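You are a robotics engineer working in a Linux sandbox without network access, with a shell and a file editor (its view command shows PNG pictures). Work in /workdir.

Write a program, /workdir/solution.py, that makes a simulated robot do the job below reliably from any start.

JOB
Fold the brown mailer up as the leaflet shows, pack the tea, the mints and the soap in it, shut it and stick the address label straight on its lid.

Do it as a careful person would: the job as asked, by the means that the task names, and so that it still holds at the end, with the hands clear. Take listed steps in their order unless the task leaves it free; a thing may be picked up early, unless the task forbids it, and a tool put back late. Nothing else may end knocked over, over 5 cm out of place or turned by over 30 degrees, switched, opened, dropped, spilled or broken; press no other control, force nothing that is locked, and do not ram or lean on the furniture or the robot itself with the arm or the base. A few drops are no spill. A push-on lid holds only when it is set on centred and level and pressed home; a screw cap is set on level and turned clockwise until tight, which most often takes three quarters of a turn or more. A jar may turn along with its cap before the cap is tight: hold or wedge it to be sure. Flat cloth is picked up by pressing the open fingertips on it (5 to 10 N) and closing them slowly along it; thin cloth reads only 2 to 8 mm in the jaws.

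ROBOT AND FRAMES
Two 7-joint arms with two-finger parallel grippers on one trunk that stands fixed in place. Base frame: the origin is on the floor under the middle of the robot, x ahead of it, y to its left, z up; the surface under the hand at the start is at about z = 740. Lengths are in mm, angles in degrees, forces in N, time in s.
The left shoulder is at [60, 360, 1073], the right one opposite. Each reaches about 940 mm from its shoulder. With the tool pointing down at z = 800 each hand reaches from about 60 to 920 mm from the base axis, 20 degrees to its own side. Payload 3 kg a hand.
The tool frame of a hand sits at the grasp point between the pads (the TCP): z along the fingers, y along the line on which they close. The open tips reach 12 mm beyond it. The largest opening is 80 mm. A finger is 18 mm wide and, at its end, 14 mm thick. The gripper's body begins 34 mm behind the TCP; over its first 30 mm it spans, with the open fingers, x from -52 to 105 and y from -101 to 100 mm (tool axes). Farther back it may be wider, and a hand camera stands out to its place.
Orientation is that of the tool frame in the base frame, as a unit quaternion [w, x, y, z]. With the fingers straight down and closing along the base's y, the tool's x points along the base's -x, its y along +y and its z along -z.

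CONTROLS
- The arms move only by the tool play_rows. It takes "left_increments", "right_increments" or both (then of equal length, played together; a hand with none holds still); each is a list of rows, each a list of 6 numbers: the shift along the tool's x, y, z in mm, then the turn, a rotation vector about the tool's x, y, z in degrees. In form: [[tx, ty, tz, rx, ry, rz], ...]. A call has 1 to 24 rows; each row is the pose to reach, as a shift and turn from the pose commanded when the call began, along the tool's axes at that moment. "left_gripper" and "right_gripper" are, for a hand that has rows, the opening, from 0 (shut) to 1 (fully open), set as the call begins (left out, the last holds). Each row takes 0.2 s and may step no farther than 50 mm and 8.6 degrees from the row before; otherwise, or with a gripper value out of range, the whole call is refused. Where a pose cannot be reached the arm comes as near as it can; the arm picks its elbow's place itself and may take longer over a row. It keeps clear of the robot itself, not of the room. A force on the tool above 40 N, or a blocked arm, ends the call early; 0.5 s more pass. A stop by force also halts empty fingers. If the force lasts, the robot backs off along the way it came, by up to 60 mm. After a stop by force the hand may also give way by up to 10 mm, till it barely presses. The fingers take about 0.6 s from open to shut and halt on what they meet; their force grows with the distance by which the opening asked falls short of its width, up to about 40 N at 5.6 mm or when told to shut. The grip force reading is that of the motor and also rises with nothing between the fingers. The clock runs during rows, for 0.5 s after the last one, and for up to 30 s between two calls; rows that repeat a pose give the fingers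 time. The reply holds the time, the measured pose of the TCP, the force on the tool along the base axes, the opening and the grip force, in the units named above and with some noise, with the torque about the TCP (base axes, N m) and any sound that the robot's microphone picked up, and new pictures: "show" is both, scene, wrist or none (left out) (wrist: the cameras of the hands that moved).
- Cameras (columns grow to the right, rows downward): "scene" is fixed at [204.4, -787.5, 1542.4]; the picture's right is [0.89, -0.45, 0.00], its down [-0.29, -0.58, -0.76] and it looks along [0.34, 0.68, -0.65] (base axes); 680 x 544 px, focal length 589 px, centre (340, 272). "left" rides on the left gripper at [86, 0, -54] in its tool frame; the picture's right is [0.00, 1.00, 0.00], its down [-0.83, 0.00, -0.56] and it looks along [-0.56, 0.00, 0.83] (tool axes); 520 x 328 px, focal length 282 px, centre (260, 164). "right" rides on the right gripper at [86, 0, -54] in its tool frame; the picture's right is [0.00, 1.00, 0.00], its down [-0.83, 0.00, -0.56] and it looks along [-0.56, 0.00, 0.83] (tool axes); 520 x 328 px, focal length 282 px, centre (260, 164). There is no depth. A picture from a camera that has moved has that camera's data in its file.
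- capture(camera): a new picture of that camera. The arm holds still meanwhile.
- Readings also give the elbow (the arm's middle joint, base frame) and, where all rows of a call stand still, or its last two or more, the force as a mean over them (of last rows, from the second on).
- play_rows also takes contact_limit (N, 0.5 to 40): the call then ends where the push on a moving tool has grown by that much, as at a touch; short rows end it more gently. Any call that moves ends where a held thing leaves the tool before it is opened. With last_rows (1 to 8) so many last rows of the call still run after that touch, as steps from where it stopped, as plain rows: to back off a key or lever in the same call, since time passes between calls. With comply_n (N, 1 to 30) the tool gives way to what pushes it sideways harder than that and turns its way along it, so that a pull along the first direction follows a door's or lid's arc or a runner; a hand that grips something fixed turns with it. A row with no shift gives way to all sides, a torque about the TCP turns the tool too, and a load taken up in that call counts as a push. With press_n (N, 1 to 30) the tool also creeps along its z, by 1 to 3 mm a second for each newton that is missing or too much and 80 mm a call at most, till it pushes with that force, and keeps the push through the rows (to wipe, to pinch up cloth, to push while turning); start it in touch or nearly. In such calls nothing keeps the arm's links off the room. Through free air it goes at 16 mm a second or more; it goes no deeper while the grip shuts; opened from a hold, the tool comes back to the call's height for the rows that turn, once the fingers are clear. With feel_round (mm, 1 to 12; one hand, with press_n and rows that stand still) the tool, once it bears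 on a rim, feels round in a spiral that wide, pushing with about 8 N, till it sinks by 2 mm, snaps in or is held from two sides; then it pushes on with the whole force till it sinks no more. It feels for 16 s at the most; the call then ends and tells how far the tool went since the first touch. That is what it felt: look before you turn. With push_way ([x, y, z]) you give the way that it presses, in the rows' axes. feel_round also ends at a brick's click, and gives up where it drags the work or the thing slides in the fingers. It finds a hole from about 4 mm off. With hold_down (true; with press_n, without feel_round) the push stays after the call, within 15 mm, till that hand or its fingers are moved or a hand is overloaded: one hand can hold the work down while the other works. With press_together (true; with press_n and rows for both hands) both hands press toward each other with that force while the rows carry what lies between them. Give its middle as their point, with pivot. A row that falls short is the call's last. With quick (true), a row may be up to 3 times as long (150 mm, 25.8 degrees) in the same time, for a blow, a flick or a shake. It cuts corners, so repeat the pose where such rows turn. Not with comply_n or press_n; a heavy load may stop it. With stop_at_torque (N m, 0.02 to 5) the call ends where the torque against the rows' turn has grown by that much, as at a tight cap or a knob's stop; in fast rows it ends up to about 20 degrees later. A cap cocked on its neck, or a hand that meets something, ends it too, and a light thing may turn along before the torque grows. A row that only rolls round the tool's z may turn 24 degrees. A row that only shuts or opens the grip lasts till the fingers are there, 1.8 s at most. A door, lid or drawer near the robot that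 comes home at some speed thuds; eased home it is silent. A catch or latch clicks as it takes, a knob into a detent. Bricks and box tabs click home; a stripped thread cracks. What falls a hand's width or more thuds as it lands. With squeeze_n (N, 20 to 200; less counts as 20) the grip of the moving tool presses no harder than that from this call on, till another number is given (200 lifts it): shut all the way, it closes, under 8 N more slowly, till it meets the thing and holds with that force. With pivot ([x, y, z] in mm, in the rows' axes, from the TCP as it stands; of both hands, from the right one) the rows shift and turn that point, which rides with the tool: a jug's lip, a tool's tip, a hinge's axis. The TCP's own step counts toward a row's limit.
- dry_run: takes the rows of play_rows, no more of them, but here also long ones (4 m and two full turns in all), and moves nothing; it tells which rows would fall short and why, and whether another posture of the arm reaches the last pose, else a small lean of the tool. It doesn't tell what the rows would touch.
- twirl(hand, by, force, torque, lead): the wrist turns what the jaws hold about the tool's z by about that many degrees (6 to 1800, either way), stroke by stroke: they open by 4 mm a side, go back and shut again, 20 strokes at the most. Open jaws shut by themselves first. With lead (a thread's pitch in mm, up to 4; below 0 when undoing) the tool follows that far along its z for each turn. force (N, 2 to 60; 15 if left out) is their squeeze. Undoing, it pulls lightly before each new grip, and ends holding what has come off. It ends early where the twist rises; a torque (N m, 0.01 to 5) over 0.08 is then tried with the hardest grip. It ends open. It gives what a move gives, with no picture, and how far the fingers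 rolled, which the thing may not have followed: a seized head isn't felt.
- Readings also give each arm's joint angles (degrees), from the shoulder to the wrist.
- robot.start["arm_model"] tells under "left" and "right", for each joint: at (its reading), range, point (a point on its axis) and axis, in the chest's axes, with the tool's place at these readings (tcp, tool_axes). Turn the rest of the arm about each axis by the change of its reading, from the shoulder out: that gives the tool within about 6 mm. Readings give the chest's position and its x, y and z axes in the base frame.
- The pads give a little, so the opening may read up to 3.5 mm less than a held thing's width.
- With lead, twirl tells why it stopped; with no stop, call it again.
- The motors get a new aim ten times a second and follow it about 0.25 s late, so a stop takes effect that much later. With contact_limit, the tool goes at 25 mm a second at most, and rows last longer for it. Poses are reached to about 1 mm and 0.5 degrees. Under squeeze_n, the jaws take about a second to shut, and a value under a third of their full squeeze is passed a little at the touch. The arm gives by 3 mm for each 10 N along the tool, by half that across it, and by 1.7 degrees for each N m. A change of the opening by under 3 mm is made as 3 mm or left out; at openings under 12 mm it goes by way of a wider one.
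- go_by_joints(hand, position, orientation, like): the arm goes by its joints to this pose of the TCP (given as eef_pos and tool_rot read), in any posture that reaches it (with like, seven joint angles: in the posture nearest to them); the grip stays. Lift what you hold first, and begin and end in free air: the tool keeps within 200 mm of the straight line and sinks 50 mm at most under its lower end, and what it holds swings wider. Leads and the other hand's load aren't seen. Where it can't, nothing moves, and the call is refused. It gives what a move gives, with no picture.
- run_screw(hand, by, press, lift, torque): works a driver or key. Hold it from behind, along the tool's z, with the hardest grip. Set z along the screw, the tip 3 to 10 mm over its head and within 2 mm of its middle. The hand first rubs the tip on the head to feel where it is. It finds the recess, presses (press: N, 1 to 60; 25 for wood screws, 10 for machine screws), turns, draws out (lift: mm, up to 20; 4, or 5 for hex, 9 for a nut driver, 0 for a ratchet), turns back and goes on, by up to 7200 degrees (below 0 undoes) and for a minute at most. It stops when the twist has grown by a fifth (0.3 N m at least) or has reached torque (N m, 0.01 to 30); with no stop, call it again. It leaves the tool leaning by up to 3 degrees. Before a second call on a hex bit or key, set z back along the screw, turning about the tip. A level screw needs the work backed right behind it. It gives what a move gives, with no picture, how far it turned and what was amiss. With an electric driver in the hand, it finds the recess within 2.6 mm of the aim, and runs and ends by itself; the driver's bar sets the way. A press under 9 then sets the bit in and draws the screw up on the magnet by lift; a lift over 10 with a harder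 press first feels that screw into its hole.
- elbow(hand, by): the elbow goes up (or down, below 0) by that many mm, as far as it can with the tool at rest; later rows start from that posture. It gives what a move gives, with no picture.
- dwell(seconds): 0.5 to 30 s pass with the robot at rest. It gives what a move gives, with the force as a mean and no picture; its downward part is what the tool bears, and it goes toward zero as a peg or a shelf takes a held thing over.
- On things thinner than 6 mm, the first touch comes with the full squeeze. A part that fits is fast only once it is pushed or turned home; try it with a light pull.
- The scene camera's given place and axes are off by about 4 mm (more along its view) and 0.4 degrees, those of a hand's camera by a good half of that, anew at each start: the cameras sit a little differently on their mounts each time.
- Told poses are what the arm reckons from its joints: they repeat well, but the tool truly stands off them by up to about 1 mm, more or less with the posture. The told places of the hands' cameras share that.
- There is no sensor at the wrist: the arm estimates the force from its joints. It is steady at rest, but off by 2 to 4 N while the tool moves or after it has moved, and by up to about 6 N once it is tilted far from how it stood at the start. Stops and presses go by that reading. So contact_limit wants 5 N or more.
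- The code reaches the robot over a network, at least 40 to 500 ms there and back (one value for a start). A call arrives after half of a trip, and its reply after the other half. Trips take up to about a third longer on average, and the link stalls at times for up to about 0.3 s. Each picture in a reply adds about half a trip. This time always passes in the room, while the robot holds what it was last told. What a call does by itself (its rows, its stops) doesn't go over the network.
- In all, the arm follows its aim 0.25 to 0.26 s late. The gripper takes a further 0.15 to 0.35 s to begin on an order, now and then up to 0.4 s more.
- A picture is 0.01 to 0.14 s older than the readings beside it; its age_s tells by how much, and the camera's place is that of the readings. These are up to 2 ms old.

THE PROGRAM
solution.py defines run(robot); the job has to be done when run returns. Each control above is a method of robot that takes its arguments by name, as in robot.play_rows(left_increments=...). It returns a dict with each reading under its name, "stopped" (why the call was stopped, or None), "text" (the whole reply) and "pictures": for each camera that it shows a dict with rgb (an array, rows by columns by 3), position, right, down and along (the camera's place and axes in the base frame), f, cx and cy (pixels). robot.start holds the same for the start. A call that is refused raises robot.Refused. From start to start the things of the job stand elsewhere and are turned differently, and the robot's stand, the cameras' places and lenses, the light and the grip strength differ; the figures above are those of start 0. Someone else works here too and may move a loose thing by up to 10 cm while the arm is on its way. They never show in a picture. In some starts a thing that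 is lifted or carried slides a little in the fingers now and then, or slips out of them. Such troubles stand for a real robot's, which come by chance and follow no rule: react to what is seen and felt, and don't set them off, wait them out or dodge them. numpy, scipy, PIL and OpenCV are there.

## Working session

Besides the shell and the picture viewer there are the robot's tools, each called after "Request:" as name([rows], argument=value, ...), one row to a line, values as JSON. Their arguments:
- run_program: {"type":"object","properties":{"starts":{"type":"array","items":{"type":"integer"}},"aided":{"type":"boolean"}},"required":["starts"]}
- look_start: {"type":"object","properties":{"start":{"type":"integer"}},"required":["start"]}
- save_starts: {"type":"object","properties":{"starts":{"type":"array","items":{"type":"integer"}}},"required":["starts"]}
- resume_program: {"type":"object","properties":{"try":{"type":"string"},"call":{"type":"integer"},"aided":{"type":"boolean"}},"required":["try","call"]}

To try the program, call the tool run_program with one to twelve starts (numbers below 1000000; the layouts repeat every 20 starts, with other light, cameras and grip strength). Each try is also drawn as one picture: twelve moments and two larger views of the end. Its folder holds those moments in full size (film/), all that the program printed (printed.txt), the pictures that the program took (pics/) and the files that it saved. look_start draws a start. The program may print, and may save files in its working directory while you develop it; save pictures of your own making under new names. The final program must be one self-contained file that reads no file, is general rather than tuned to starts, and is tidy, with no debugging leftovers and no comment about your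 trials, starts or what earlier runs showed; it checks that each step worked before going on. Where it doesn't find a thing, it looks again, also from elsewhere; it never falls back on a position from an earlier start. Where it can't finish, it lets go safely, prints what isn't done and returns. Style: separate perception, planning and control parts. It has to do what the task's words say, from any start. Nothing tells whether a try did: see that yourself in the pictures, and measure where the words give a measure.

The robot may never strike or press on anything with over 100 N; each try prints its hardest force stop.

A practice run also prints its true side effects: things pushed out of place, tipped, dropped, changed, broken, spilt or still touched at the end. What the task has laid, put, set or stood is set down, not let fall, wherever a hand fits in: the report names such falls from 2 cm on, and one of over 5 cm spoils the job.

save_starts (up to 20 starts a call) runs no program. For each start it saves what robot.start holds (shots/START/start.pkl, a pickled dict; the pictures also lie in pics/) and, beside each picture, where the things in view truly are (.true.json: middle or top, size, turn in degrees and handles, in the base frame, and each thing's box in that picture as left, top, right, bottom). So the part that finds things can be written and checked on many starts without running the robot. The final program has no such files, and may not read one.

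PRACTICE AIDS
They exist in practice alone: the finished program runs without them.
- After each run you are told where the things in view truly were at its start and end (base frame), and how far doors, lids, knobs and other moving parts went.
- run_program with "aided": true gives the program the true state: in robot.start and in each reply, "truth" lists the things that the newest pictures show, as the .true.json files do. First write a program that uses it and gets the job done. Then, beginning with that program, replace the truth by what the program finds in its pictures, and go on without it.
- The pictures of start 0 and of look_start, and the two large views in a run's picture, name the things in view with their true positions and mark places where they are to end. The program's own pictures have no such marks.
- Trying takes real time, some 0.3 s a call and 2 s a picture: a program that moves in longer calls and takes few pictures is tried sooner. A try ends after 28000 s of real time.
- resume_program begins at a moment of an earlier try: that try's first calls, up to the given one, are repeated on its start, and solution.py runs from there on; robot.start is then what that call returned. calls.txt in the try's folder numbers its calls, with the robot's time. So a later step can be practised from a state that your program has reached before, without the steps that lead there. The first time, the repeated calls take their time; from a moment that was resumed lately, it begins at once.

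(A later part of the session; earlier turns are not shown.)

```bash
cd /workdir && cat tmp/lib1.py
```

```text
import numpy as np, math
from scipy.spatial.transform import Rotation as Rot
RESUME=None
def q2R(q): return Rot.from_quat([q[1],q[2],q[3],q[0]]).as_matrix()
def unit(v): v=np.asarray(v,float); return v/np.linalg.norm(v)
def Rz(d): return Rot.from_euler('z',d,degrees=True).as_matrix()
def Rx(d): return Rot.from_euler('x',d,degrees=True).as_matrix()
def Ry(d): return Rot.from_euler('y',d,degrees=True).as_matrix()
DOWN=np.array([[-1,0,0],[0,1,0],[0,0,-1.]])
def V(*a): return np.array(a,float)
def interp(a,poses,step=45,astep=8):
    out=[]; p0,R0=a
    for p,R in poses:
        p=np.asarray(p,float); R=R0 if R is None else R
        rv=Rot.from_matrix(R0.T@R).as_rotvec()
        n=max(1,math.ceil(np.linalg.norm(p-p0)/step),math.ceil(np.degrees(np.linalg.norm(rv))/astep))
        out+=[(p0+(p-p0)*i/n,R0@Rot.from_rotvec(rv*i/n).as_matrix()) for i in range(1,n+1)]
        p0,R0=p,R
    return out
class Bot:
    def __init__(s,robot):
        s.r=robot; s.last=robot.start; s.cmd={}; s.T={}; s.n=RESUME[0] if RESUME else 0
        for h in('left','right'):
            if RESUME: s.cmd[h]=tuple(np.array(x) for x in RESUME[1][h])
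            else: s.sync(h)
        s.take(robot.start)
    def note(s):
        s.n+=1
        with open('state.txt','a') as o: o.write(repr((s.n,{h:[x.round(6).tolist() for x in s.cmd[h]] for h in s.cmd},{h:list(s.last[h+'_joint angles']) for h in s.cmd}))+'\n')
    def call(s,name,**kw):
        s.last=getattr(s.r,name)(**kw)
        if name!='dwell': s.sync(kw['hand'])
        s.note(); return s.last
    def meas(s,h): return (np.array(s.last[h+'_eef_pos'],float),q2R(s.last[h+'_tool_rot']))
    def sync(s,h): s.cmd[h]=s.meas(h)
    def take(s,r):
        t=r.get('truth') or []
        t=t['things'] if isinstance(t,dict) else t
        for x in t: s.T[x['name'].replace('brown mailer ','')]=x
        return t
    def look(s,*cams,tag=''):
        seen={}
        for c in cams or ['scene']:
            r=s.r.capture(camera=c); s.note()
            for x in s.take(r): seen[x['name'].replace('brown mailer ','')]=x
        m=seen.get('brown mailer')
        print('  LOOK',s.n,tag,(m['centre'],m['yaw'],m['tilt']) if m else '',{''.join(w[0] for w in k.split()) if k!='lid' else k:v['now'] for k,v in sorted(seen.items()) if "now" in v and abs(v["now"])>0.15})
    def play(s,paths,grip=None,step=45,astep=8,verbose=False,**kw):
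        P={h:interp(s.cmd[h],p,step,astep) for h,p in paths.items()}
        n=max(len(p) for p in P.values())
        for h in P: P[h]+=[P[h][-1]]*(n-len(P[h]))
        for i in range(0,n,24):
            a={}
            for h in P:
                p0,R0=s.cmd[h]
                a[h+'_increments']=[[float(v) for v in list(R0.T@(p-p0))+list(Rot.from_matrix(R0.T@R).as_rotvec(degrees=True))] for p,R in P[h][i:i+24]]
                if grip and h in grip and i==0: a[h+'_gripper']=grip[h]/80
            s.last=s.r.play_rows(**a,**kw)
            for h in P: s.cmd[h]=P[h][i:i+24][-1]
            s.note()
            extra=[l for l in s.last['text'].split('\n') if not l.startswith(('time','left_','right_','chest','left joints','right joints','stops so far'))]
            if extra: print('   TXT',extra)
            if s.last['stopped'] and 'held thing' in s.last['text']:
                for h in P: s.sync(h)
                return s.play({h:P[h][i:][-1:] if n-i<=4 else P[h][i+int(np.argmin([np.linalg.norm(x[0]-s.cmd[h][0]) for x in P[h][i:i+24]])):] for h in P},step=step,astep=astep,**kw)
            if 'out of reach' in s.last['text'] or (s.last['stopped'] and 'contact_limit' not in kw):
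                for h in P: s.rep(h)
                raise RuntimeError('short')
            if s.last['stopped']:
                for h in P: s.sync(h)
                break
        if verbose:
            for h in P: s.rep(h)
        return s.last
    def rep(s,h,tag=''):
        p,R=s.meas(h); c,Rc=s.cmd[h]
        print(f"  {tag} #{s.n} {h} p={p} err={np.round(p-c,1)} rerr={np.round(Rot.from_matrix(R@Rc.T).as_rotvec(degrees=True),1)} F={s.last[h+'_wrist_force']} w={s.last[h+'_grip_width']} g={s.last[h+'_grip_force']}")
    def move(s,h,p,R=None,grip=None,**kw):
        return s.play({h:[(p,R)]},grip=None if grip is None else {h:grip},**kw)
    def rel(s,h,d,**kw): return s.move(h,s.cmd[h][0]+d,**kw)
    def grip(s,h,w,n=3,**kw): return s.play({h:[s.cmd[h]]*n},grip={h:w},**kw)
def about(pose,c,Rm):
    p,R=pose; return (c+Rm@(p-c),Rm@R)
def cs(a): return math.cos(math.radians(a)),math.sin(math.radians(a))
class Fr:
    def __init__(s,b):
        m=b.T['brown mailer']; s.c=V(m['centre'][0],m['centre'][1],740); s.R=Rz(m['yaw'])
    def p(s,x,y,z): return s.c+s.R@V(x,y,z)
    def o(s,az,lean=0,roll=0):
        """camera side toward blank azimuth az; lean>0: tip toward the camera side; roll>0: tip toward tool +y"""
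        return s.R@Rz(az+180)@Ry(lean)@Rx(roll)@DOWN
def zs(b): return {''.join(w[0] for w in k.split()):v['centre'][2] for k,v in b.T.items() if 'now' in v and v['centre'][2]>742}
def padpose(f,tip,az,push,w=80,roll=2.5,lean=0):
    """pose with the tip corner of the trailing pad at blank point tip; push = blank direction in which that pad faces"""
    R=f.o(az,lean); d=f.R@V(*push,0); sg=-1 if R[:,1]@d>0 else 1
    R=R@Rx(roll*sg)
    return f.p(*tip)-R@V(0,sg*w/2,12.2),R
_log=open('log.txt','w')
def print(*a): _log.write(' '.join(str(x) for x in a)+'\n'); _log.flush()
def hold(b,f,h,x,y,R,depth=8,w=80):
    b.move(h,f.p(x,y,110),R,grip=w); b.move(h,f.p(x,y,30)); b.move(h,f.p(x,y,18))
    b.move(h,f.p(x,y,15.2-depth),step=1.2,verbose=True)
def ang(b,k): return b.T[k]['now']
def frame(x,y,yaw): f=Fr.__new__(Fr); f.c=V(x,y,740); f.R=Rz(yaw); return f
def plane(f,h,ps,az=None):
    """closing along blank y, fingers along a panel at angle ps from the front"""
    return padpose(f,(0,0,0),(180 if h=='left' else 0) if az is None else az,(0,1),roll=90-ps)[1]
def drag(b,f,g,h='right'):
    az=0 if h=='right' else 180
    hold(b,f,h,0,20,f.o(az),depth=3)
    b.move(h,g.p(0,20,12.2),g.o(az),step=6,astep=2,verbose=True); b.rel(h,V(0,0,60))
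def fe(f,x,a,r,roll,w=80,ov=0): c,s=cs(a); return padpose(f,(x,61.5-r*c-1.5*s,r*s+1.5-1.5*c-ov),180,(0,1),roll=roll,w=w)
def press_back(b,f,x):
    b.move('right',f.p(x,90,30)); b.move('right',f.p(x,90,19)); b.move('right',f.p(x,86,10),step=1.2,verbose=True)
def pass1(b,f):
    e=lambda a,r,roll:fe(f,-25,a,r,roll,ov=-0.6)
    p,R=e(0,195,2.5); RH=f.o(-90,35)
    b.play({'right':[(f.p(-15,90,80),RH)]},grip={'right':80})
    press_back(b,f,-15)
    goj(b,'left',p+V(0,100,130),R,[-16,27,61,139,-47,35,-7]); b.play({'left':[(p+V(0,0,60),R)]},grip={'left':80})
    b.move('left',p+V(0,0,20)); b.move('left',p+V(0,0,4))
    b.move('left',e(0,191,2.5)[0]-V(0,0,0.7),step=1,verbose=True)
    b.move('left',e(0,180.5,2.5)[0]-V(0,0,0.7),step=1,verbose=True)
    ro=lambda a:min(2.5+a,15)
    b.play({'left':[e(a,180.5,ro(a)) for a in (0,.5,1,2,3,4,5.5,7,8.5,10,*range(12,41,2))]},verbose=True); b.look(tag='40')
    b.play({'left':[e(a,np.interp(a,[14,22,40],[196,184,180.5]),ro(a)) for a in np.arange(38,13,-2)]},verbose=True); b.look(tag='free')
def swing(f,x,be,lead=0,dz=0,r=53):
    c,s=cs(be); C,S=cs(be+lead); return (f.p(x,61.5-123*c-r*C,1.5+123*s+r*S+dz),plane(f,'left',be+lead))
def R2q(R): x,y,z,w=Rot.from_matrix(R).as_quat(); return [float(w),float(x),float(y),float(z)]
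def goj(b,h,p,R,like):
    b.call('go_by_joints',hand=h,position=[float(v) for v in p],orientation=R2q(R),like=[float(v) for v in like]); b.cmd[h]=b.meas(h)
def rotax(ax,d): return Rot.from_rotvec(np.array(ax,float)*d,degrees=True).as_matrix()
def rectp(x0,x1,y0,y1): return [(x0,y0),(x1,y0),(x1,y1),(x0,y1)]
PAN={'base':(None,None,None,rectp(-103,103,-61.5,61.5)),
 'fw':('base',(0,-61.5),(-1,0),rectp(-101,101,-126.7,-61.5)),'bw':('base',(0,61.5),(1,0),rectp(-101,101,61.5,126.6)),
 'lid':('bw',(0,126.6),(1,0),rectp(-93,93,126.6,246)),'tf':('lid',(0,246.1),(1,0),[(-87.3,246),(87.3,246),(87.3,285),(82,298),(68,304),(-68,304),(-82,298),(-87.3,285)])}
for k,sg in(('r',1),('l',-1)):
    m=lambda P,sy=1:[(sg*x,sy*y) for x,y in P]; ax=(0,-sg)
    ear=[(101,65),(154,65),(157.5,68.5),(157.5,109),(133,123),(101,125)]
    PAN[k+'fe']=('fw',(sg*99.9,0),ax,m(ear,-1)); PAN[k+'be']=('bw',(sg*99.9,0),ax,m(ear))
    PAN[k+'ow']=('base',(sg*103.2,0),ax,m(rectp(103.2,168.3,-63,63))); PAN[k+'wt']=(k+'ow',(sg*168.3,0),ax,m(rectp(168.3,175,-59.3,59.3)))
    PAN[k+'iw']=(k+'wt',(sg*175,0),ax,m([(175,-59),(238.3,-56.3),(238.3,56.3),(175,59)]))
    PAN[k+'lw']=('lid',(sg*92,0),ax,m([(93,129.5),(100,129.5),(112,135),(125,146),(137,161),(148,179),(148,220),(93,239)]))
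def panel(f,k,A):
    par,piv,ax,_=PAN[k]
    if par is None: return f.p(0,0,1.5),f.R
    p,R=panel(f,par,A); Q=rotax((*ax,0),A.get(k,0)); v=V(*piv,0); return p+R@(v-Q@v),R@Q
def fingerpts(w):
    z=np.arange(12.2,-34,-1.);o=np.interp(-z,[5,22],[14.2,26]);i=np.interp(-z,[5,5.1,22],[0,8,12]);x=np.interp(-z,[5,22],[8.8,10.5])
    return np.vstack([np.c_[a*x,s*(w/2+y),z] for a in(-1,1) for s in(-1,1) for y in(o,i)])
def touch(f,k,A,xy,R,w=0,ref=(0,0,12.2),side=-1,press=0):
    """pose whose point ref lies over xy of panel k and whose fingers just touch its outer (side=-1) face"""
    import cv2
    o,Q=panel(f,k,A); P=(fingerpts(w)-ref)@R.T@Q+V(*xy,0); poly=np.array(PAN[k][3],np.float32)
    ins=np.array([cv2.pointPolygonTest(poly,(float(a),float(c)),False)>=0 for a,c,_ in P])
    d=1.5-press-(side*P[ins,2]).min()
    return o+Q@V(*xy,side*d)-R@V(*ref),R
def tuck(f,h,x,th,dz=0,r=230): c,s=cs(th); return (f.p(x,61.5+r*c,1.5+r*s+dz),plane(f,h,180-th))
def tab(T,t): T=np.array(T,float); return [float(np.interp(t,T[:,0],T[:,j])) for j in range(1,T.shape[1])]
BE=[(-8,5,-33,5,47,85),(20,0,-34,0,45,83),(45,-35,-33,-6,45,80),(90,-72,-16,6,47,74),(130,-75,-11,0,47,72),(162,-90,-21,0,44,72)]
def backear(f,ph,w=80):
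    az,lean,roll,v,th=tab(BE,ph); u=min(45,61.5-(v-33)*.571-12)
    return touch(f,'rbe',{'bw':th,'rbe':ph},(100+v,61.5+u),f.o(az,lean,roll),w,ref=(0,-w/2-3,12.2)),th
def se(f,a,r,roll,w=80,ov=0,y=0): c,s=cs(a); return padpose(f,(103.2+r*c+1.5*s,y,r*s+1.5-1.5*c-ov),-90,(-1,0),roll=roll,w=w)
OTHER={'left':'right','right':'left'}
def turnto(b,h,p,R,grip=None):
    """travel with the wrist turning the way that stays inside its range"""
    p0,R0=b.cmd[h]; yaw=lambda R:math.degrees(math.atan2(-R[1,0],-R[0,0])); lo=-250 if h=='left' else -110
    a,c=[(yaw(x)-lo)%360+lo for x in(R0,R)]; n=max(1,int(abs(c-a)//60)+1)
    b.play({h:[(p0+(p-p0)*i/n,Rz(a+(c-a)*i/n)@DOWN) for i in range(1,n)]+[(p,R)]},grip=None if grip is None else {h:grip})
def park(b,h):
    p=b.cmd[h][0]; b.move(h,V(p[0],p[1],max(p[2],900))); b.move(h,V(430,300 if h=='left' else -300,960))
def ep(f,sg,x0,yc,az,a,r,roll,ov=0,w=80):
    c,s=cs(a); return padpose(f,(sg*(x0+r*c+1.5*s),yc,r*s+1.5-1.5*c-ov),az,(-sg,0),roll=roll,w=w)
def foldflat(b,f,sg,x0,L,yc,az,hold_xy,pre=2.0,top=176,tag=''):
    w='right' if sg>0 else 'left'; h=OTHER[w]; e=lambda *a,**k:ep(f,sg,x0,yc,az,*a,**k)
    RH=f.o(-az,-20); turnto(b,h,f.p(*hold_xy,160),RH,80); b.move(h,f.p(*hold_xy,30)); b.move(h,f.p(*hold_xy,20)); b.move(h,f.p(*hold_xy,10),step=1.5,verbose=True)
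    p,R=e(0,L+7,2.5); turnto(b,w,p+V(0,0,170),R,80); b.play({w:[(p+V(0,0,20),R),(p+V(0,0,5),R)]})
    b.play({w:[(p+V(0,0,-.3),R),(e(0,L-pre,2.5)[0]+V(0,0,-.3),R)]},step=1,verbose=True)
    b.play({w:[e(a,L-pre,2.5+a,ov=-.3) for a in (0,1,2,4,6,8,10,*range(13,41,3))]},verbose=True); b.look(tag=tag+' 40')
    b.play({w:[e(a,np.interp(a,[14,22,40],[L+10,L+3,L-pre]),max(a,25)) for a in np.arange(37,12,-3)]}); b.look(tag=tag+' free')
    b.play({w:[e(3,L+10,25),e(3,L-5,25)]},step=5,verbose=True)
    b.play({w:[e(a,np.interp(a,[3,40,70],[L-5,L-8,L-13]),np.interp(a,[50,100],[25,3])) for a in list(range(7,top-3,6))+[top]]},verbose=True); b.look(tag=tag+' top')
    b.play({w:[e(a,L-13,3) for a in range(top-10,69,-10)]}); b.rel(w,V(0,0,100)); b.look(tag=tag+' rest')
    park(b,w); park(b,h)
vec=V; cos_sin=cs; rot_z=Rz; Rotation=Rot; TABLE=740; HANDS=('left','right'); spaced=interp
#ARM
def ready(b,paths):
    m,q=choose_postures(paths,{h:np.array(b.last[h+'_joint angles']) for h in HANDS}); print('   merit',round(m,1),{h:q[h].round().tolist() for h in paths} if q else None)
    return q
HOME=[20,0,10,130,0,55,-10]
def home(b,h):
    p=b.cmd[h][0]; b.move(h,V(p[0],p[1],max(p[2],930))); goj(b,h,V(450,380 if h=='left' else -380,1020),DOWN,HOME)
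def foldflat(b,f,sg,x0,L,yc,az,hold_xy,pre=2.0,top=176,tag='',hl=-20):
    w='right' if sg>0 else 'left'; h=OTHER[w]; e=lambda *a,**k:ep(f,sg,x0,yc,az,*a,**k)
    RH=f.o(-az,hl); H=lambda z:touch(f,'base',{},hold_xy,RH,80,side=1,press=-z); p,R=e(0,L+7,2.5)
    P1=[e(a,L-pre,2.5+a,ov=-.3) for a in (0,1,2,4,6,8,10,*range(13,41,3))]
    P2=[e(a,np.interp(a,[3,40,70],[L-5,L-8,L-13]),np.interp(a,[50,100],[25,3])) for a in list(range(7,top-3,6))+[top]]
    q=ready(b,{h:[H(170),H(0)],w:[(p+V(0,0,190),R)]+P1+P2})
    goj(b,h,*H(170),q[h]); b.play({h:[H(20),H(4)]},grip={h:80}); b.play({h:[H(-7)]},step=1.5,verbose=True)
    goj(b,w,p+V(0,0,190),R,q[w]); b.play({w:[(p+V(0,0,20),R),(p+V(0,0,5),R)]},grip={w:80})
    b.play({w:[(p+V(0,0,-.3),R),(e(0,L-pre,2.5)[0]+V(0,0,-.3),R)]},step=1,verbose=True)
    b.play({w:P1},verbose=True); b.look(tag=tag+' 40')
    b.play({w:[e(a,np.interp(a,[14,22,40],[L+10,L+3,L-pre]),max(a,25)) for a in np.arange(37,12,-3)]}); b.look(tag=tag+' free')
    b.play({w:[e(3,L+10,25),e(3,L-5,25)]},step=5,verbose=True)
    b.play({w:P2},verbose=True); b.look(tag=tag+' top')
    b.play({w:[e(a,L-13,3) for a in range(top-10,69,-10)]}); b.rel(w,V(0,0,100)); b.look(tag=tag+' rest')
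    home(b,w); home(b,h)
def holdon(b,h,pose,F=15):
    p,R=pose; b.play({h:[(p+V(0,0,20),R),(p+V(0,0,3),R)]},grip={h:80}); b.play({h:[(p-V(0,0,3),R)]},step=1.5)
    b.play({h:[b.cmd[h]]*8},press_n=F,hold_down=True,push_way=[float(v) for v in R.T@V(0,0,-1)]); b.sync(h)
def stat(b,f,w):
    p,R=b.meas(w); return 'err %s F %s'%((f.R.T@(p-b.cmd[w][0])).round(1).tolist(),(f.R.T@b.last[w+'_wrist_force']).round(1).tolist())
def peek(b,w,key): b.take(b.r.capture(camera=w)); b.note(); return b.T.get(key,{'now':999})['now']
def opF(b,f,sg,x0,L,yc,az,key,hxy,pre=3.5,top=176,hl=-25,F=25,on='base'):
    w='right' if sg>0 else 'left'; h=OTHER[w]; e=lambda *a,**k:ep(f,sg,x0,yc,az,*a,**k); err=lambda:f.R.T@(b.meas(w)[0]-b.cmd[w][0])
    RH=f.o(-az,hl); H=lambda z:touch(f,'base',{},(0,0),RH,80,side=1,press=-z); H0=H; H=lambda z:(H0(z)[0]+f.R@V(*hxy,0),RH); p,R=e(0,L+6,2.5)
    ro=lambda a:np.interp(a,[10,45,60,110],[2.5,30,30,3]); E=lambda a,r,dz=0:e(a,r,ro(a),ov=-.5-dz)
    q=ready(b,{h:[H(170),H(0)],w:[(p+V(0,0,190),R),(p,R)]+[E(a,L-min(a/6,10)) for a in range(0,177,8)]})
    goj(b,h,*H(170),q[h]); holdon(b,h,H(0),F)
    goj(b,w,p+V(0,0,190),R,q[w])
    for k in range(4):
        b.play({w:[(p+V(0,0,20),R),(p+V(0,0,4),R)]},grip={w:80})
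        b.move(w,p-V(0,0,2),step=1.5); dz=err()[2]-2-.3; print(key,'table',round(dz,1),stat(b,f,w))
        b.play({w:[(p+V(0,0,dz),R),(e(0,L-2,2.5)[0]+V(0,0,dz),R)]},step=1.5); print('  ',stat(b,f,w))
        r=L-2+sg*err()[0]-pre; r=min(max(r,L-8),L+2); b.move(w,e(0,r,2.5)[0]+V(0,0,dz),step=1.5); print('  r',round(r,1),stat(b,f,w))
        b.play({w:[E(a,r,dz) for a in [0,1,2,4,6,8,10,*range(13,56,3)]]}); s=stat(b,f,w); now=peek(b,w,key); print('  ',b.n,'=>',now,s)
        b.play({w:[e(55,L+9,30),e(40,L+9,30),e(25,L+9,28),e(8,L+9,25)]})
        if now>40 or not b.last['time']: break
    else: raise RuntimeError('slip')
    print('   rest',peek(b,w,key))
    b.play({w:[e(7.5,L+1,25),e(7.5,L-4,25)]+[e(a,np.interp(a,[8,45],[L-5,L-10]),np.interp(a,[8,30,55,110],[25,35,35,3])) for a in [11,16,22,*range(30,top-3,8),top]]}); print('  ',stat(b,f,w))
    b.play({w:[e(a,L-10,3) for a in range(top-12,69,-12)]})
    b.rel(w,V(0,0,100)); b.look(tag='rest'); home(b,w); home(b,h)
def earpin(f,sg,be,ps,lean,off=(0,0),u=43,v=46):
    c,s=cs(be); C,S=cs(be+ps); R=f.o(-90,lean)
    return f.p(sg*99.9,61.5-123*c-u*C+v*S+off[0],1.5+123*s+u*S+v*C+off[1])-R@V(0,0,3.6),R
def earang(f,pose,u=43,v=46):
    p,R=pose; _,y,z=f.R.T@(p+R@V(0,0,3.6)-f.c)-V(0,61.5,1.5); l=math.hypot(u,v); D=math.hypot(y,z)
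    k=math.degrees(math.acos(np.clip((D*D-123**2-l*l)/(2*123*l),-1,1)))
    return round(math.degrees(math.atan2(z,-y)-math.atan2(l*cs(k)[1],123+l*cs(k)[0])),1),round(k-math.degrees(math.atan2(v,u)),1)
def roofpose(f,h,X=0,be=88,ps=88,dz=0,w=36,d=26.5):
    R=f.R@Rx(180-be-ps)@f.R.T@f.o(0 if h=='right' else 180); c,s=cs(be); C,S=cs(be+ps)
    return f.p(X,61.5-123*c-d*C-1.5*S,1.5+123*s+d*S-1.5*C+dz)-R@V(0,0,12.2),R
def wk(f,sg,o,d,z,lean,w,yaw=0):
    """pose with the middle of the inner finger's tip face at (o,d,z); o outward from the side crease"""
    R=f.R@Rz(sg*yaw)@f.R.T@f.o(-90,lean); t=1 if R[:,1]@f.R@V(-sg,0,0)>0 else -1
    return f.p(sg*(103.2+o),61.5+d,z)-R@V(0,t*(w/2+7.1),12.2),R
def up(P,z): return (P[0]+V(0,0,z),P[1])
def back(P,d): return (P[0]-P[1][:,2]*d,P[1])
def sidepath(f,sg,w=45,lean=66,be=88):
    def A(a,z=96,l=0,rho=116):
        c,s=cs(a); off=1.5+8.8*c+7.1*s; return wk(f,sg,rho*c+off*s,rho*s-off*c-z*cs(be)[0],z,l,w)
    def B(be_,r):
        c,s=cs(be_); off=1.5+7.1*c+3.7*s; return wk(f,sg,-2*s-r*s+off*c,65+5*s+r*c+off*s-2,62,lean,w)
    start=wk(f,sg,116,-26,96,0,w)
    swing=[A(a) for a in range(0,81,8)]+[A(84,l=10),A(86,l=30),A(88,l=50),A(89,90,lean),A(90,62,lean)]
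    roll=[B(x,np.interp(x,[0,90],[52,47])) for x in range(0,91,9)]
    push=[wk(f,sg,-(w-3)-7.1,d,62,lean,w) for d in(66,60,54,48,42,39)]
    return start,swing,roll,push
def press(b,h,F,poses=None,**kw):
    R=b.cmd[h][1]; b.play({h:poses or [b.cmd[h]]*8},press_n=F,hold_down=True,push_way=[float(v) for v in R.T@V(0,0,-1)],**kw); b.sync(h)
def lock(b,f,sg):
    w='right' if sg>0 else 'left'; h=OTHER[w]
    for k in range(3):
        b.play({w:[strad(f,sg,13,-14)]},grip={w:0},astep=2,step=3); t=b.last['text']; print(b.n,b.last[w+'_grip_width'],b.last[w+'_grip_force'],stat(b,f,w),'|',stat(b,f,h))
        b.play({w:[strad(f,sg,10,0),strad(f,sg,11,9)]},grip={w:0},astep=2,step=3); print(b.n,b.last[w+'_grip_width'],b.last[w+'_grip_force'],stat(b,f,w),'|',stat(b,f,h))
        if 'click' in t+b.last['text'] or not b.last['time']: break
    b.grip(w,30); b.play({w:[back(b.cmd[w],70)]},step=20); b.look(tag='released')
def side(b,f,sg,q=None):
    w='right' if sg>0 else 'left'; h=OTHER[w]; start,sw,ro,pu=sidepath(f,sg)
    q=q or ready(b,{w:[up(start,90),start]+sw+ro+pu})
    goj(b,w,*up(start,90),q[w]); b.play({w:[up(start,30),start]},grip={w:45})
    b.play({w:sw+ro+pu},step=20); print(b.n,stat(b,f,w),'|',stat(b,f,h)); b.look()
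    for W,y in((33,0),(23,4),(0,6)):
        b.play({w:[strad(f,sg,max(W,17),y,o=2)]},step=3,astep=3); b.grip(w,W,n=3); print(b.n,W,b.last[w+'_grip_width'],b.last[w+'_grip_force'],stat(b,f,w),'|',stat(b,f,h))
    lock(b,f,sg)
def wingpath(f,sg,yc=195,L=56,lift=20):
    e=lambda *a,**k:ep(f,sg,92,yc,90,*a,**k)
    p1=[e(7.5,L+12,25),e(7.5,L-4,25)]+[up(e(a,np.interp(a,[8,45],[L-5,L-10]),30),np.interp(a,[8,25],[lift*.4,lift+6])) for a in range(8,61,6)]
    out=[up(e(56,L+14,30),lift+6),up(e(35,L+14,30),lift),e(8,L+14,25)]
    p2=[e(7.5,L-4,25)]+[e(a,np.interp(a,[8,45,120,176],[L-5,L-10,L-10,L-5]),np.interp(a,[8,30,55,110],[25,35,35,18]),ov=np.interp(a,[150,176],[0,-3])) for a in [11,16,22,*range(30,173,8),176]]
    return p1,out,p2,[e(a,L-10,18) for a in range(160,69,-15)]
def wing(b,f,sg,q=None):
    w='right' if sg>0 else 'left'; h=OTHER[w]; p1,out,p2,p3=wingpath(f,sg); H=b.cmd[h]
    q=q or ready(b,{w:[up(p1[0],170)]+p1+p2})
    goj(b,w,*up(p1[0],170),q[w])
    T=lambda a:about(H,f.p(0,60,0),f.R@Rx(a)@f.R.T)
    press(b,h,20,[T(a) for a in range(1,10)]); print(b.n,'tilt',stat(b,f,h)); b.look()
    b.play({w:[up(p1[0],20),p1[0]]},grip={w:80}); b.play({w:p1},step=8); print(b.n,stat(b,f,w),'|',stat(b,f,h)); b.look()
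    b.play({w:out},step=20); press(b,h,24,[T(a) for a in range(8,-1,-1)]); b.look(tag='flat')
    b.play({w:p2},step=12); print(b.n,stat(b,f,w),'|',stat(b,f,h)); b.look()
    b.play({w:p3}); b.rel(w,V(0,0,130)); b.look(tag='rest')
def roofon(b,f,h,X,q):
    H=roofpose(f,h,X); goj(b,h,*up(H,90),q); b.play({h:[up(H,20),up(H,5)]},grip={h:36}); b.play({h:[up(H,-3)]},step=1.5)
def strad(f,sg,w,yaw=0,d=39,z=62,lean=66,o=1.5):
    """pose with the outer pad's tip edge on the outer wall"""
    R=f.R@Rz(sg*yaw)@f.R.T@f.o(-90,lean); t=1 if R[:,1]@f.R@V(sg,0,0)>0 else -1
    return f.p(sg*(103.2+o+17*max(0,cs(yaw)[1])),61.5+d,z)-R@V(0,t*w/2,12.2),R
def short(b,cam,*keys):
    b.T={k:v for k,v in b.T.items() if 'now' not in v}; b.take(b.r.capture(camera=cam)); b.note(); m=b.T.get('brown mailer',{})
    return [b.T.get(k,{}).get('now') for k in keys],m.get('centre'),m.get('yaw')
def ridge(f,X,d=12):
    R=f.o(-90,-20); return f.p(X,61.5+d,126.3)-R@V(8.8,0,12.2),R
def ridgeon(b,f,h,X,q):
    H=ridge(f,X); goj(b,h,*up(H,90),q); b.play({h:[up(H,20),up(H,5)]},grip={h:80}); b.play({h:[up(H,-3)]},step=1.5); press(b,h,22)
def tilt(u,a,az): return u.R@Rx(a)@u.R.T@u.o(az)
def chain(la,ph,r,off=0):
    c,s=cs(la); C,S=cs(la+ph); return V(61.5-119.5*s-r*S+off*C,66.6+119.5*c+r*C+off*S)
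def tuckpin(u,az,la,ph,dz=0,r=50): y,z=chain(la,ph,r); return u.p(0,y,z+dz),tilt(u,la+ph,az)
def fingerat(u,az,yz,a,w,front=1):
    R=tilt(u,a,az); t=front*(1 if R[:,1]@u.R@V(0,-cs(a)[0],-cs(a)[1])>0 else -1); return u.p(0,*yz)-R@V(0,t*w/2,12.2),R
def template(u,az,la,ph,w=56,r=41,gap=2.5,press=0):
    C=chain(la,ph,r,1.5-press); c,s=cs(la); n=V(c,s); dist=1.5+gap-(C-V(61.5,66.6))@n; k=math.degrees(math.asin(np.clip(dist/w,-1,1)))
    return fingerat(u,az,C,la-90+k,w)
def upright(b,f,u,w='left'):
    sg=-1 if w=='left' else 1; G=strad(f,sg,9.7,0,d=48,z=95); G=(G[0],G[1]); c=f.p(0,61.5,1.5)
    def at(a,s,z):
        p,R=about(G,c,f.R@Rx(a)@f.R.T); Q=Rot.from_rotvec(Rot.from_matrix(u.R@f.R.T).as_rotvec()*s).as_matrix(); return c+Q@(p-c)+(u.c-f.c)*s+V(0,0,z),Q@R
    P=[at(0,0,15)]+[at(a,a/90,25) for a in range(10,91,10)]+[at(90,1,6)]
    q=ready(b,{w:[up(back(G,45),110),back(G,45),G]+P}); goj(b,w,*up(back(G,45),110),q[w]); b.play({w:[back(G,45),G]},grip={w:36},step=25); b.grip(w,0,verbose=True)
    b.play({w:P},step=30); b.play({w:[at(90,1,-2)]},step=2,verbose=True); b.grip(w,36); b.play({w:[back(b.cmd[w],60)]},step=30); b.look(tag='upright')
def prefold(b,u,w,az):
    P=lambda *a:tuckpin(u,az,*a); P1=[P(min(4,x/5),x,-min(3,x/3)) for x in range(0,89,4)]; P2=[P(l,np.interp(l,[4,46],[88,44]),-3) for l in range(7,47,3)]; P3=[P(l,44,np.interp(l,[22,46],[0,-3])) for l in range(42,21,-4)]
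    q=ready(b,{w:[up(P1[0],70)]+P1+P2}); goj(b,w,*up(P1[0],70),q[w]); b.play({w:[up(P1[0],40),P1[0]]},grip={w:40},step=15); b.grip(w,0,verbose=True)
    for X in(P1,P2,P3): b.play({w:X}); print(b.n,stat(b,u,w)); b.look()
    b.grip(w,40); b.play({w:[back(b.cmd[w],45)]}); b.look(tag='prefolded')
SH=[(22,43),(26,55),(31,67),(37,79),(43,90),(50,100),(56,108),(60,112),(63,112),(66,111)]
def shut(b,u,w,az):
    P=[template(u,az,*x) for x in SH]; end=P[-1]
    t=1 if end[1][:,1]@u.R[:,1]>0 else -1; rear=(u.R.T@(end[0]+end[1]@V(0,t*28,12.2)-u.c))[1:]; r2=np.linalg.norm(rear-V(61.5,66.6)); a0=math.degrees(math.asin(end[1][:,2]@u.R[:,1])); print('r2',r2,a0)
    on=lambda la,r,a,pr=0:fingerat(u,az,V(61.5,66.6)+r*V(-cs(la)[1],cs(la)[0])+(1.5-pr)*V(*cs(la)),a,56,-1)
    P2=[on(67,r2,a0,2),on(69,r2+3,a0-10,3),on(71,r2+6,0,4),on(75,r2+12,-5,5),on(80,r2+20,-5,5),on(85,r2+28,-5,5),on(90,r2+32,-5,5)]
    q=ready(b,{w:[back(P[0],70)]+P+P2}); goj(b,w,*back(P[0],70),q[w]); b.play({w:[back(P[0],25)]},grip={w:56})
    for X in(P[:5],P[5:8],P[8:],P2[:3],P2[3:]): b.play({w:X},step=5,astep=3); print(b.n,stat(b,u,w)); b.look()
    b.rel(w,V(0,0,70),step=10); b.look(tag='shut')
```

```bash
cd /workdir && sed -i 's/^AZ=0/AZ=180/' solution.py && python dev/fake.py 9 | tail -30; cat src/arm.py; cat dev/fake.py
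```

```text
calls 296 flagged 0
LINKS = [(0, 333, 0), (0, 0, -90), (0, 316, 90), (82.5, 0, 90), (-82.5, 384, -90), (0, 0, 90), (88, 0, 90)]
JOINT_SIGN = vec(1, 1, 1, -1, 1, -1, 1)
JOINT_ZERO = vec(0, 0, 0, 0, 0, 180, 45)
JOINT_LOW = vec(-164, -99, -164, 6, -164, -33, -209)
JOINT_HIGH = vec(164, 99, 164, 174, 164, 179, 119)
ARM_FOOT = vec(60, -360, 740)
FLIP = vec(1, -1, 1)
# Balls that cover an arm: link (7 is the tool), centre in the link's frame, radius.
BALLS = np.array(
    [(2, 0, 0, z, 62) for z in (-220, -145, -70)] + [(3, 0, 0, z, 62) for z in (-60, 0, 60)]
    + [(4, 0, 0, z, 60) for z in (-310, -260, -210)] + [(4, 0, 82, z, 32) for z in (-180, -140, -100, -60)]
    + [(4, 0, 75, 0, 52), (6, 40, 40, 82, 30)] + [(5, 0, 0, z, 52) for z in (-70, -30, 10)]
    + [(6, 0, 0, z, 47) for z in (-45, -10, 25, 60)]
    + [(7, 0, y, z, 27) for y in (-80, -40, 0, 40, 80) for z in (-58, -95)]
    + [(7, 90, 0, -63, 19), (7, 55, 0, -82, 12), (7, -36, 0, -63, 24)], float)
ON_HAND = BALLS[:, 0] == 7
SEEDS = np.array([(*shoulder, 120, *wrist, roll)
                  for shoulder in ((10, 10, 0), (15, 55, 0), (-20, 20, 30), (-50, 40, 55), (-70, 65, 70),
                                   (45, 20, -35), (65, 35, -55), (80, 50, -70))
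                  for wrist in ((0, 70), (70, 50), (-70, 50)) for roll in (-130, -45, 40)], float)


def link_frames(joints):
    """Frames of the seven links and the tool of the right arm, for a stack of postures."""
    q = np.radians(JOINT_SIGN * joints + JOINT_ZERO)
    frames = np.zeros((len(q), 8, 4, 4))
    chain = np.eye(4)
    chain[:3, 3] = ARM_FOOT
    for i, (a, d, twist) in enumerate(LINKS):
        ca, sa = cos_sin(twist)
        c, s = np.cos(q[:, i]), np.sin(q[:, i])
        step = np.zeros((len(q), 4, 4))
        step[:, :3, 0] = np.c_[c, s * ca, s * sa]
        step[:, :3, 1] = np.c_[-s, c * ca, c * sa]
        step[:, :, 2:] = [[0, a], [-sa, -sa * d], [ca, ca * d], [0, 1]]
        frames[:, i] = chain = chain @ step
    tool = np.eye(4)
    tool[:3, :3], tool[2, 3] = rot_z(135), 207
    frames[:, 7] = chain @ tool
    return frames


def solve_joints(hand, joints, pose, rounds):
    """Least-motion inverse kinematics, as the arm does it. The left arm mirrors the right one."""
    p, R = pose if hand == 'right' else (pose[0] * FLIP, pose[1] * np.outer(FLIP, FLIP))
    for _ in range(rounds):
        frames = link_frames(joints)
        tip = frames[:, 7, :3, 3]
        turn = Rotation.from_matrix(R @ frames[:, 7, :3, :3].transpose(0, 2, 1)).as_rotvec()
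        miss = np.c_[(p - tip) / 1000, turn]
        if np.abs(miss).max() < 2e-4:
            break
        axes = frames[:, :7, :3, 2] * JOINT_SIGN[:, None]
        Jt = np.concatenate([np.cross(axes, tip[:, None] - frames[:, :7, :3, 3]) / 1000, axes], 2)
        change = np.degrees(Jt @ np.linalg.solve(Jt.transpose(0, 2, 1) @ Jt + 1e-5 * np.eye(6), miss[..., None]))[..., 0]
        change *= np.minimum(1, 12 / (np.abs(change).max(1, keepdims=True) + 1e-9))
        joints = np.clip(joints + change, JOINT_LOW, JOINT_HIGH)
    return joints, np.abs(miss).max(1) < 2e-3


def arm_balls(hand, joints):
    frames = link_frames(joints.reshape(-1, 7))[:, BALLS[:, 0].astype(int)]
    centres = (frames[..., :3, :3] @ BALLS[:, 1:4, None])[..., 0] + frames[..., :3, 3]
    return (centres if hand == 'right' else centres * FLIP).reshape(*joints.shape[:-1], -1, 3)


def arm_gap(balls_a, balls_b):
    """Least distance between two arms; hand against hand is left to the layout of each step."""
    gaps = np.linalg.norm(balls_a[..., :, None, :] - balls_b[..., None, :, :], axis=-1)
    return (gaps - BALLS[:, 4, None] - BALLS[:, 4] + 100 * np.outer(ON_HAND, ON_HAND)).min()


def ways_along(hand, path, now):
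    """Joint tracks that follow the path, best first, each with its merit (roughly degrees to spare)."""
    joints, good = solve_joints(hand, np.vstack([now, SEEDS]), path[0], 60)
    starts = []
    for q in joints[good]:
        if all(np.abs(q - other).max() > 10 for other in starts):
            starts.append(q)
    if not starts:
        return []
    track, good = [np.array(starts)], True
    for pose in spaced(path[0], path[1:], 30, 8):
        joints, reached = solve_joints(hand, track[-1], pose, 4)
        track.append(joints)
        good = good & reached
    ways = []
    for way in np.array(track + track[-1:]).transpose(1, 0, 2)[good & np.ones(len(starts), bool)]:
        spare = np.minimum(way - JOINT_LOW, JOINT_HIGH - way).min()
        haste = np.abs(np.diff(way, axis=0)).max()
        balls = arm_balls(hand, way[::3])
        height = (balls[:, :13, 2] - BALLS[:13, 4]).min() - TABLE
        merit = min(spare, 25, 45 - haste * 1.5, (height - 100) / 3) - np.abs(way[:, 2]).max() / 15
        ways.append((merit - np.abs(way[0] - now).max() / 60, way, balls))
    return sorted(ways, key=lambda way: -way[0])


def choose_postures(paths, now):
    """Starting postures for the hands' paths that keep the joints free and the arms apart, and their merit."""
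    options = [ways_along(hand, paths[hand], now[hand])[:10] if hand in paths
               else [(99, now[hand][None], arm_balls(hand, now[hand][None]))] for hand in HANDS]
    best = (-99, None)
    for merit_l, way_l, balls_l in options[0]:
        for merit_r, way_r, balls_r in options[1]:
            merit = min(merit_l, merit_r) + 0.01 * (min(merit_l, 25) + min(merit_r, 25))
            if merit > best[0]:
                few_l, few_r = (b[-1:] if len(b) < len(other) else b for b, other in ((balls_l, balls_r), (balls_r, balls_l)))
                merit = min(merit, arm_gap(few_l[:, None], few_r[None]) / 2 if len(few_l) != len(few_r) else arm_gap(few_l, few_r) / 2)
            if merit > best[0]:
                best = (merit, {'left': way_l[0], 'right': way_r[0]})
    return best
"""Kinematic stand-in for the robot: checks reach and clearances of a program offline."""
import sys,pickle; sys.path+=['/workdir/dev','/workdir/tmp']
from geo import *
def R2q(R): x,y,z,w=Rot.from_matrix(R).as_quat(); return [w,x,y,z]
class Fake:
    Refused=Exception
    def __init__(s,start=None,joints=None,quiet=False):
        st=pickle.load(open(f'/workdir/shots/{start}/start.pkl','rb'))
        s.j={h:np.array(joints[h] if joints else st[h+'_joint angles']) for h in('left','right')}; s.w={'left':80,'right':80}; s.n=0; s.hist=[]; s.bad=[]; s.quiet=quiet
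        s.start=s.reply()
        from truth import truth
        T=truth(start); s.start['truth']=list(T.values()); s.obst=[]
        for t in T.values():
            if t['name']=='label feeder':
                Q=Rot.from_euler('z',t['yaw'],degrees=True).as_matrix(); s.obst=[(Convex('feeder',boxv((-62,62),(-62,62),(0,77)),10),np.array([*t['centre'][:2],740.]),Q)]
    def reply(s):
        r={'stopped':None,'text':'','time':0,'pictures':{}}
        for h in s.j:
            F=frames(h,s.j[h])[7]; r.update({h+'_eef_pos':F[:3,3].round(1).tolist(),h+'_tool_rot':R2q(F[:3,:3]),h+'_wrist_force':[0,0,0],h+'_torque':[0,0,0],h+'_grip_width':s.w[h],h+'_grip_force':0,h+'_joint angles':s.j[h].round(1).tolist()})
        return r
    def go_by_joints(s,hand,position,orientation,like=None):
        s.n+=1; w,x,y,z=orientation; s.j[hand],ep,ea=ik(hand,s.j[hand] if like is None else like,np.array(position),Rot.from_quat([x,y,z,w]).as_matrix(),it=200); return s.reply()
    def capture(s,camera): s.n+=1; return {'truth':[],'pictures':{}}
    def dwell(s,seconds): s.n+=1; return s.reply()
    def play_rows(s,**a):
        s.n+=1; H=[h for h in s.j if h+'_increments' in a]; F0={h:frames(h,s.j[h])[7] for h in H}; worst=(1e9,); low=(1e9,); short=0
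        for h in H:
            if h+'_gripper' in a: s.w[h]=a[h+'_gripper']*80
        N=len(a[H[0]+'_increments'])
        for i in range(N):
            for h in H:
                row=np.array(a[h+'_increments'][i]); p=F0[h][:3,3]+F0[h][:3,:3]@row[:3]; R=F0[h][:3,:3]@Rot.from_rotvec(row[3:],degrees=True).as_matrix()
                s.j[h],ep,ea=ik(h,s.j[h],p,R); short=max(short,ep,ea); low=min(low,lowest(hand(p,R,s.w[h]))+(h,))
                if s.obst and (i%3==2 or i==N-1) and p[2]<900: worst=min(worst,gap(hand(p,R,s.w[h]),s.obst))
            if i%3==2 or i==N-1: worst=min(worst,armgap(s.j['left'],s.j['right'],s.w['left'],s.w['right']))
        s.hist.append(({h:s.j[h].copy() for h in s.j},dict(s.w)))
        marg={h:np.minimum(s.j[h]-LO,HI-s.j[h]) for h in H}
        if worst[0]<25 or low[0]<4 or short>0.5 or min(m.min() for m in marg.values())<4:
            s.bad.append((min(worst[0],low[0]*4,-short*10 if short>0.5 else 99,min(m.min() for m in marg.values())*4),f'[call {s.n}] gap {worst} low {low} short {short:.1f} '+str({h[0]:s.j[h].round().astype(int).tolist() for h in H})))
        return s.reply()
    def show(s,k,c,yaw,ang,out='/workdir/tmp/a.png',**kw):
        j,w=s.hist[k]; G=[(blank(c,yaw,ang),(200,150,90))]; C=[]
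        for h,col in(('left',(120,160,255)),('right',(255,130,130))):
            F=frames(h,j[h])[7]; G.append((hand(F[:3,3],F[:3,:3],w[h]),col)); C+=[(x,col) for x in capsules(h,j[h])[4:]]
        cv2.imwrite(out,render(G,C,centre=(c[0],c[1],830),**kw)[...,::-1])
if __name__=='__main__':
    import importlib.util,io,contextlib
    sp=importlib.util.spec_from_file_location('sol','/workdir/solution.py'); m=importlib.util.module_from_spec(sp); sp.loader.exec_module(m)
    f=Fake(int(sys.argv[1]))
    if getattr(m,'RESUME',None):
        f.n=m.RESUME[0]
        for h in f.j:
            p,R=map(np.array,m.RESUME[1][h]); j=m.RESUME[2][h] if len(m.RESUME)>2 else f.j[h]; f.j[h]=ik(h,np.array(j),p,R,it=300)[0]
        f.start=dict(f.reply(),truth=f.start['truth'])
    with contextlib.redirect_stdout(io.StringIO()): m.run(f)
    print('calls',f.n,'flagged',len(f.bad)); [print(t) for _,t in sorted(f.bad)[:4]]
    if len(sys.argv)>2: exec(sys.argv[2])
```

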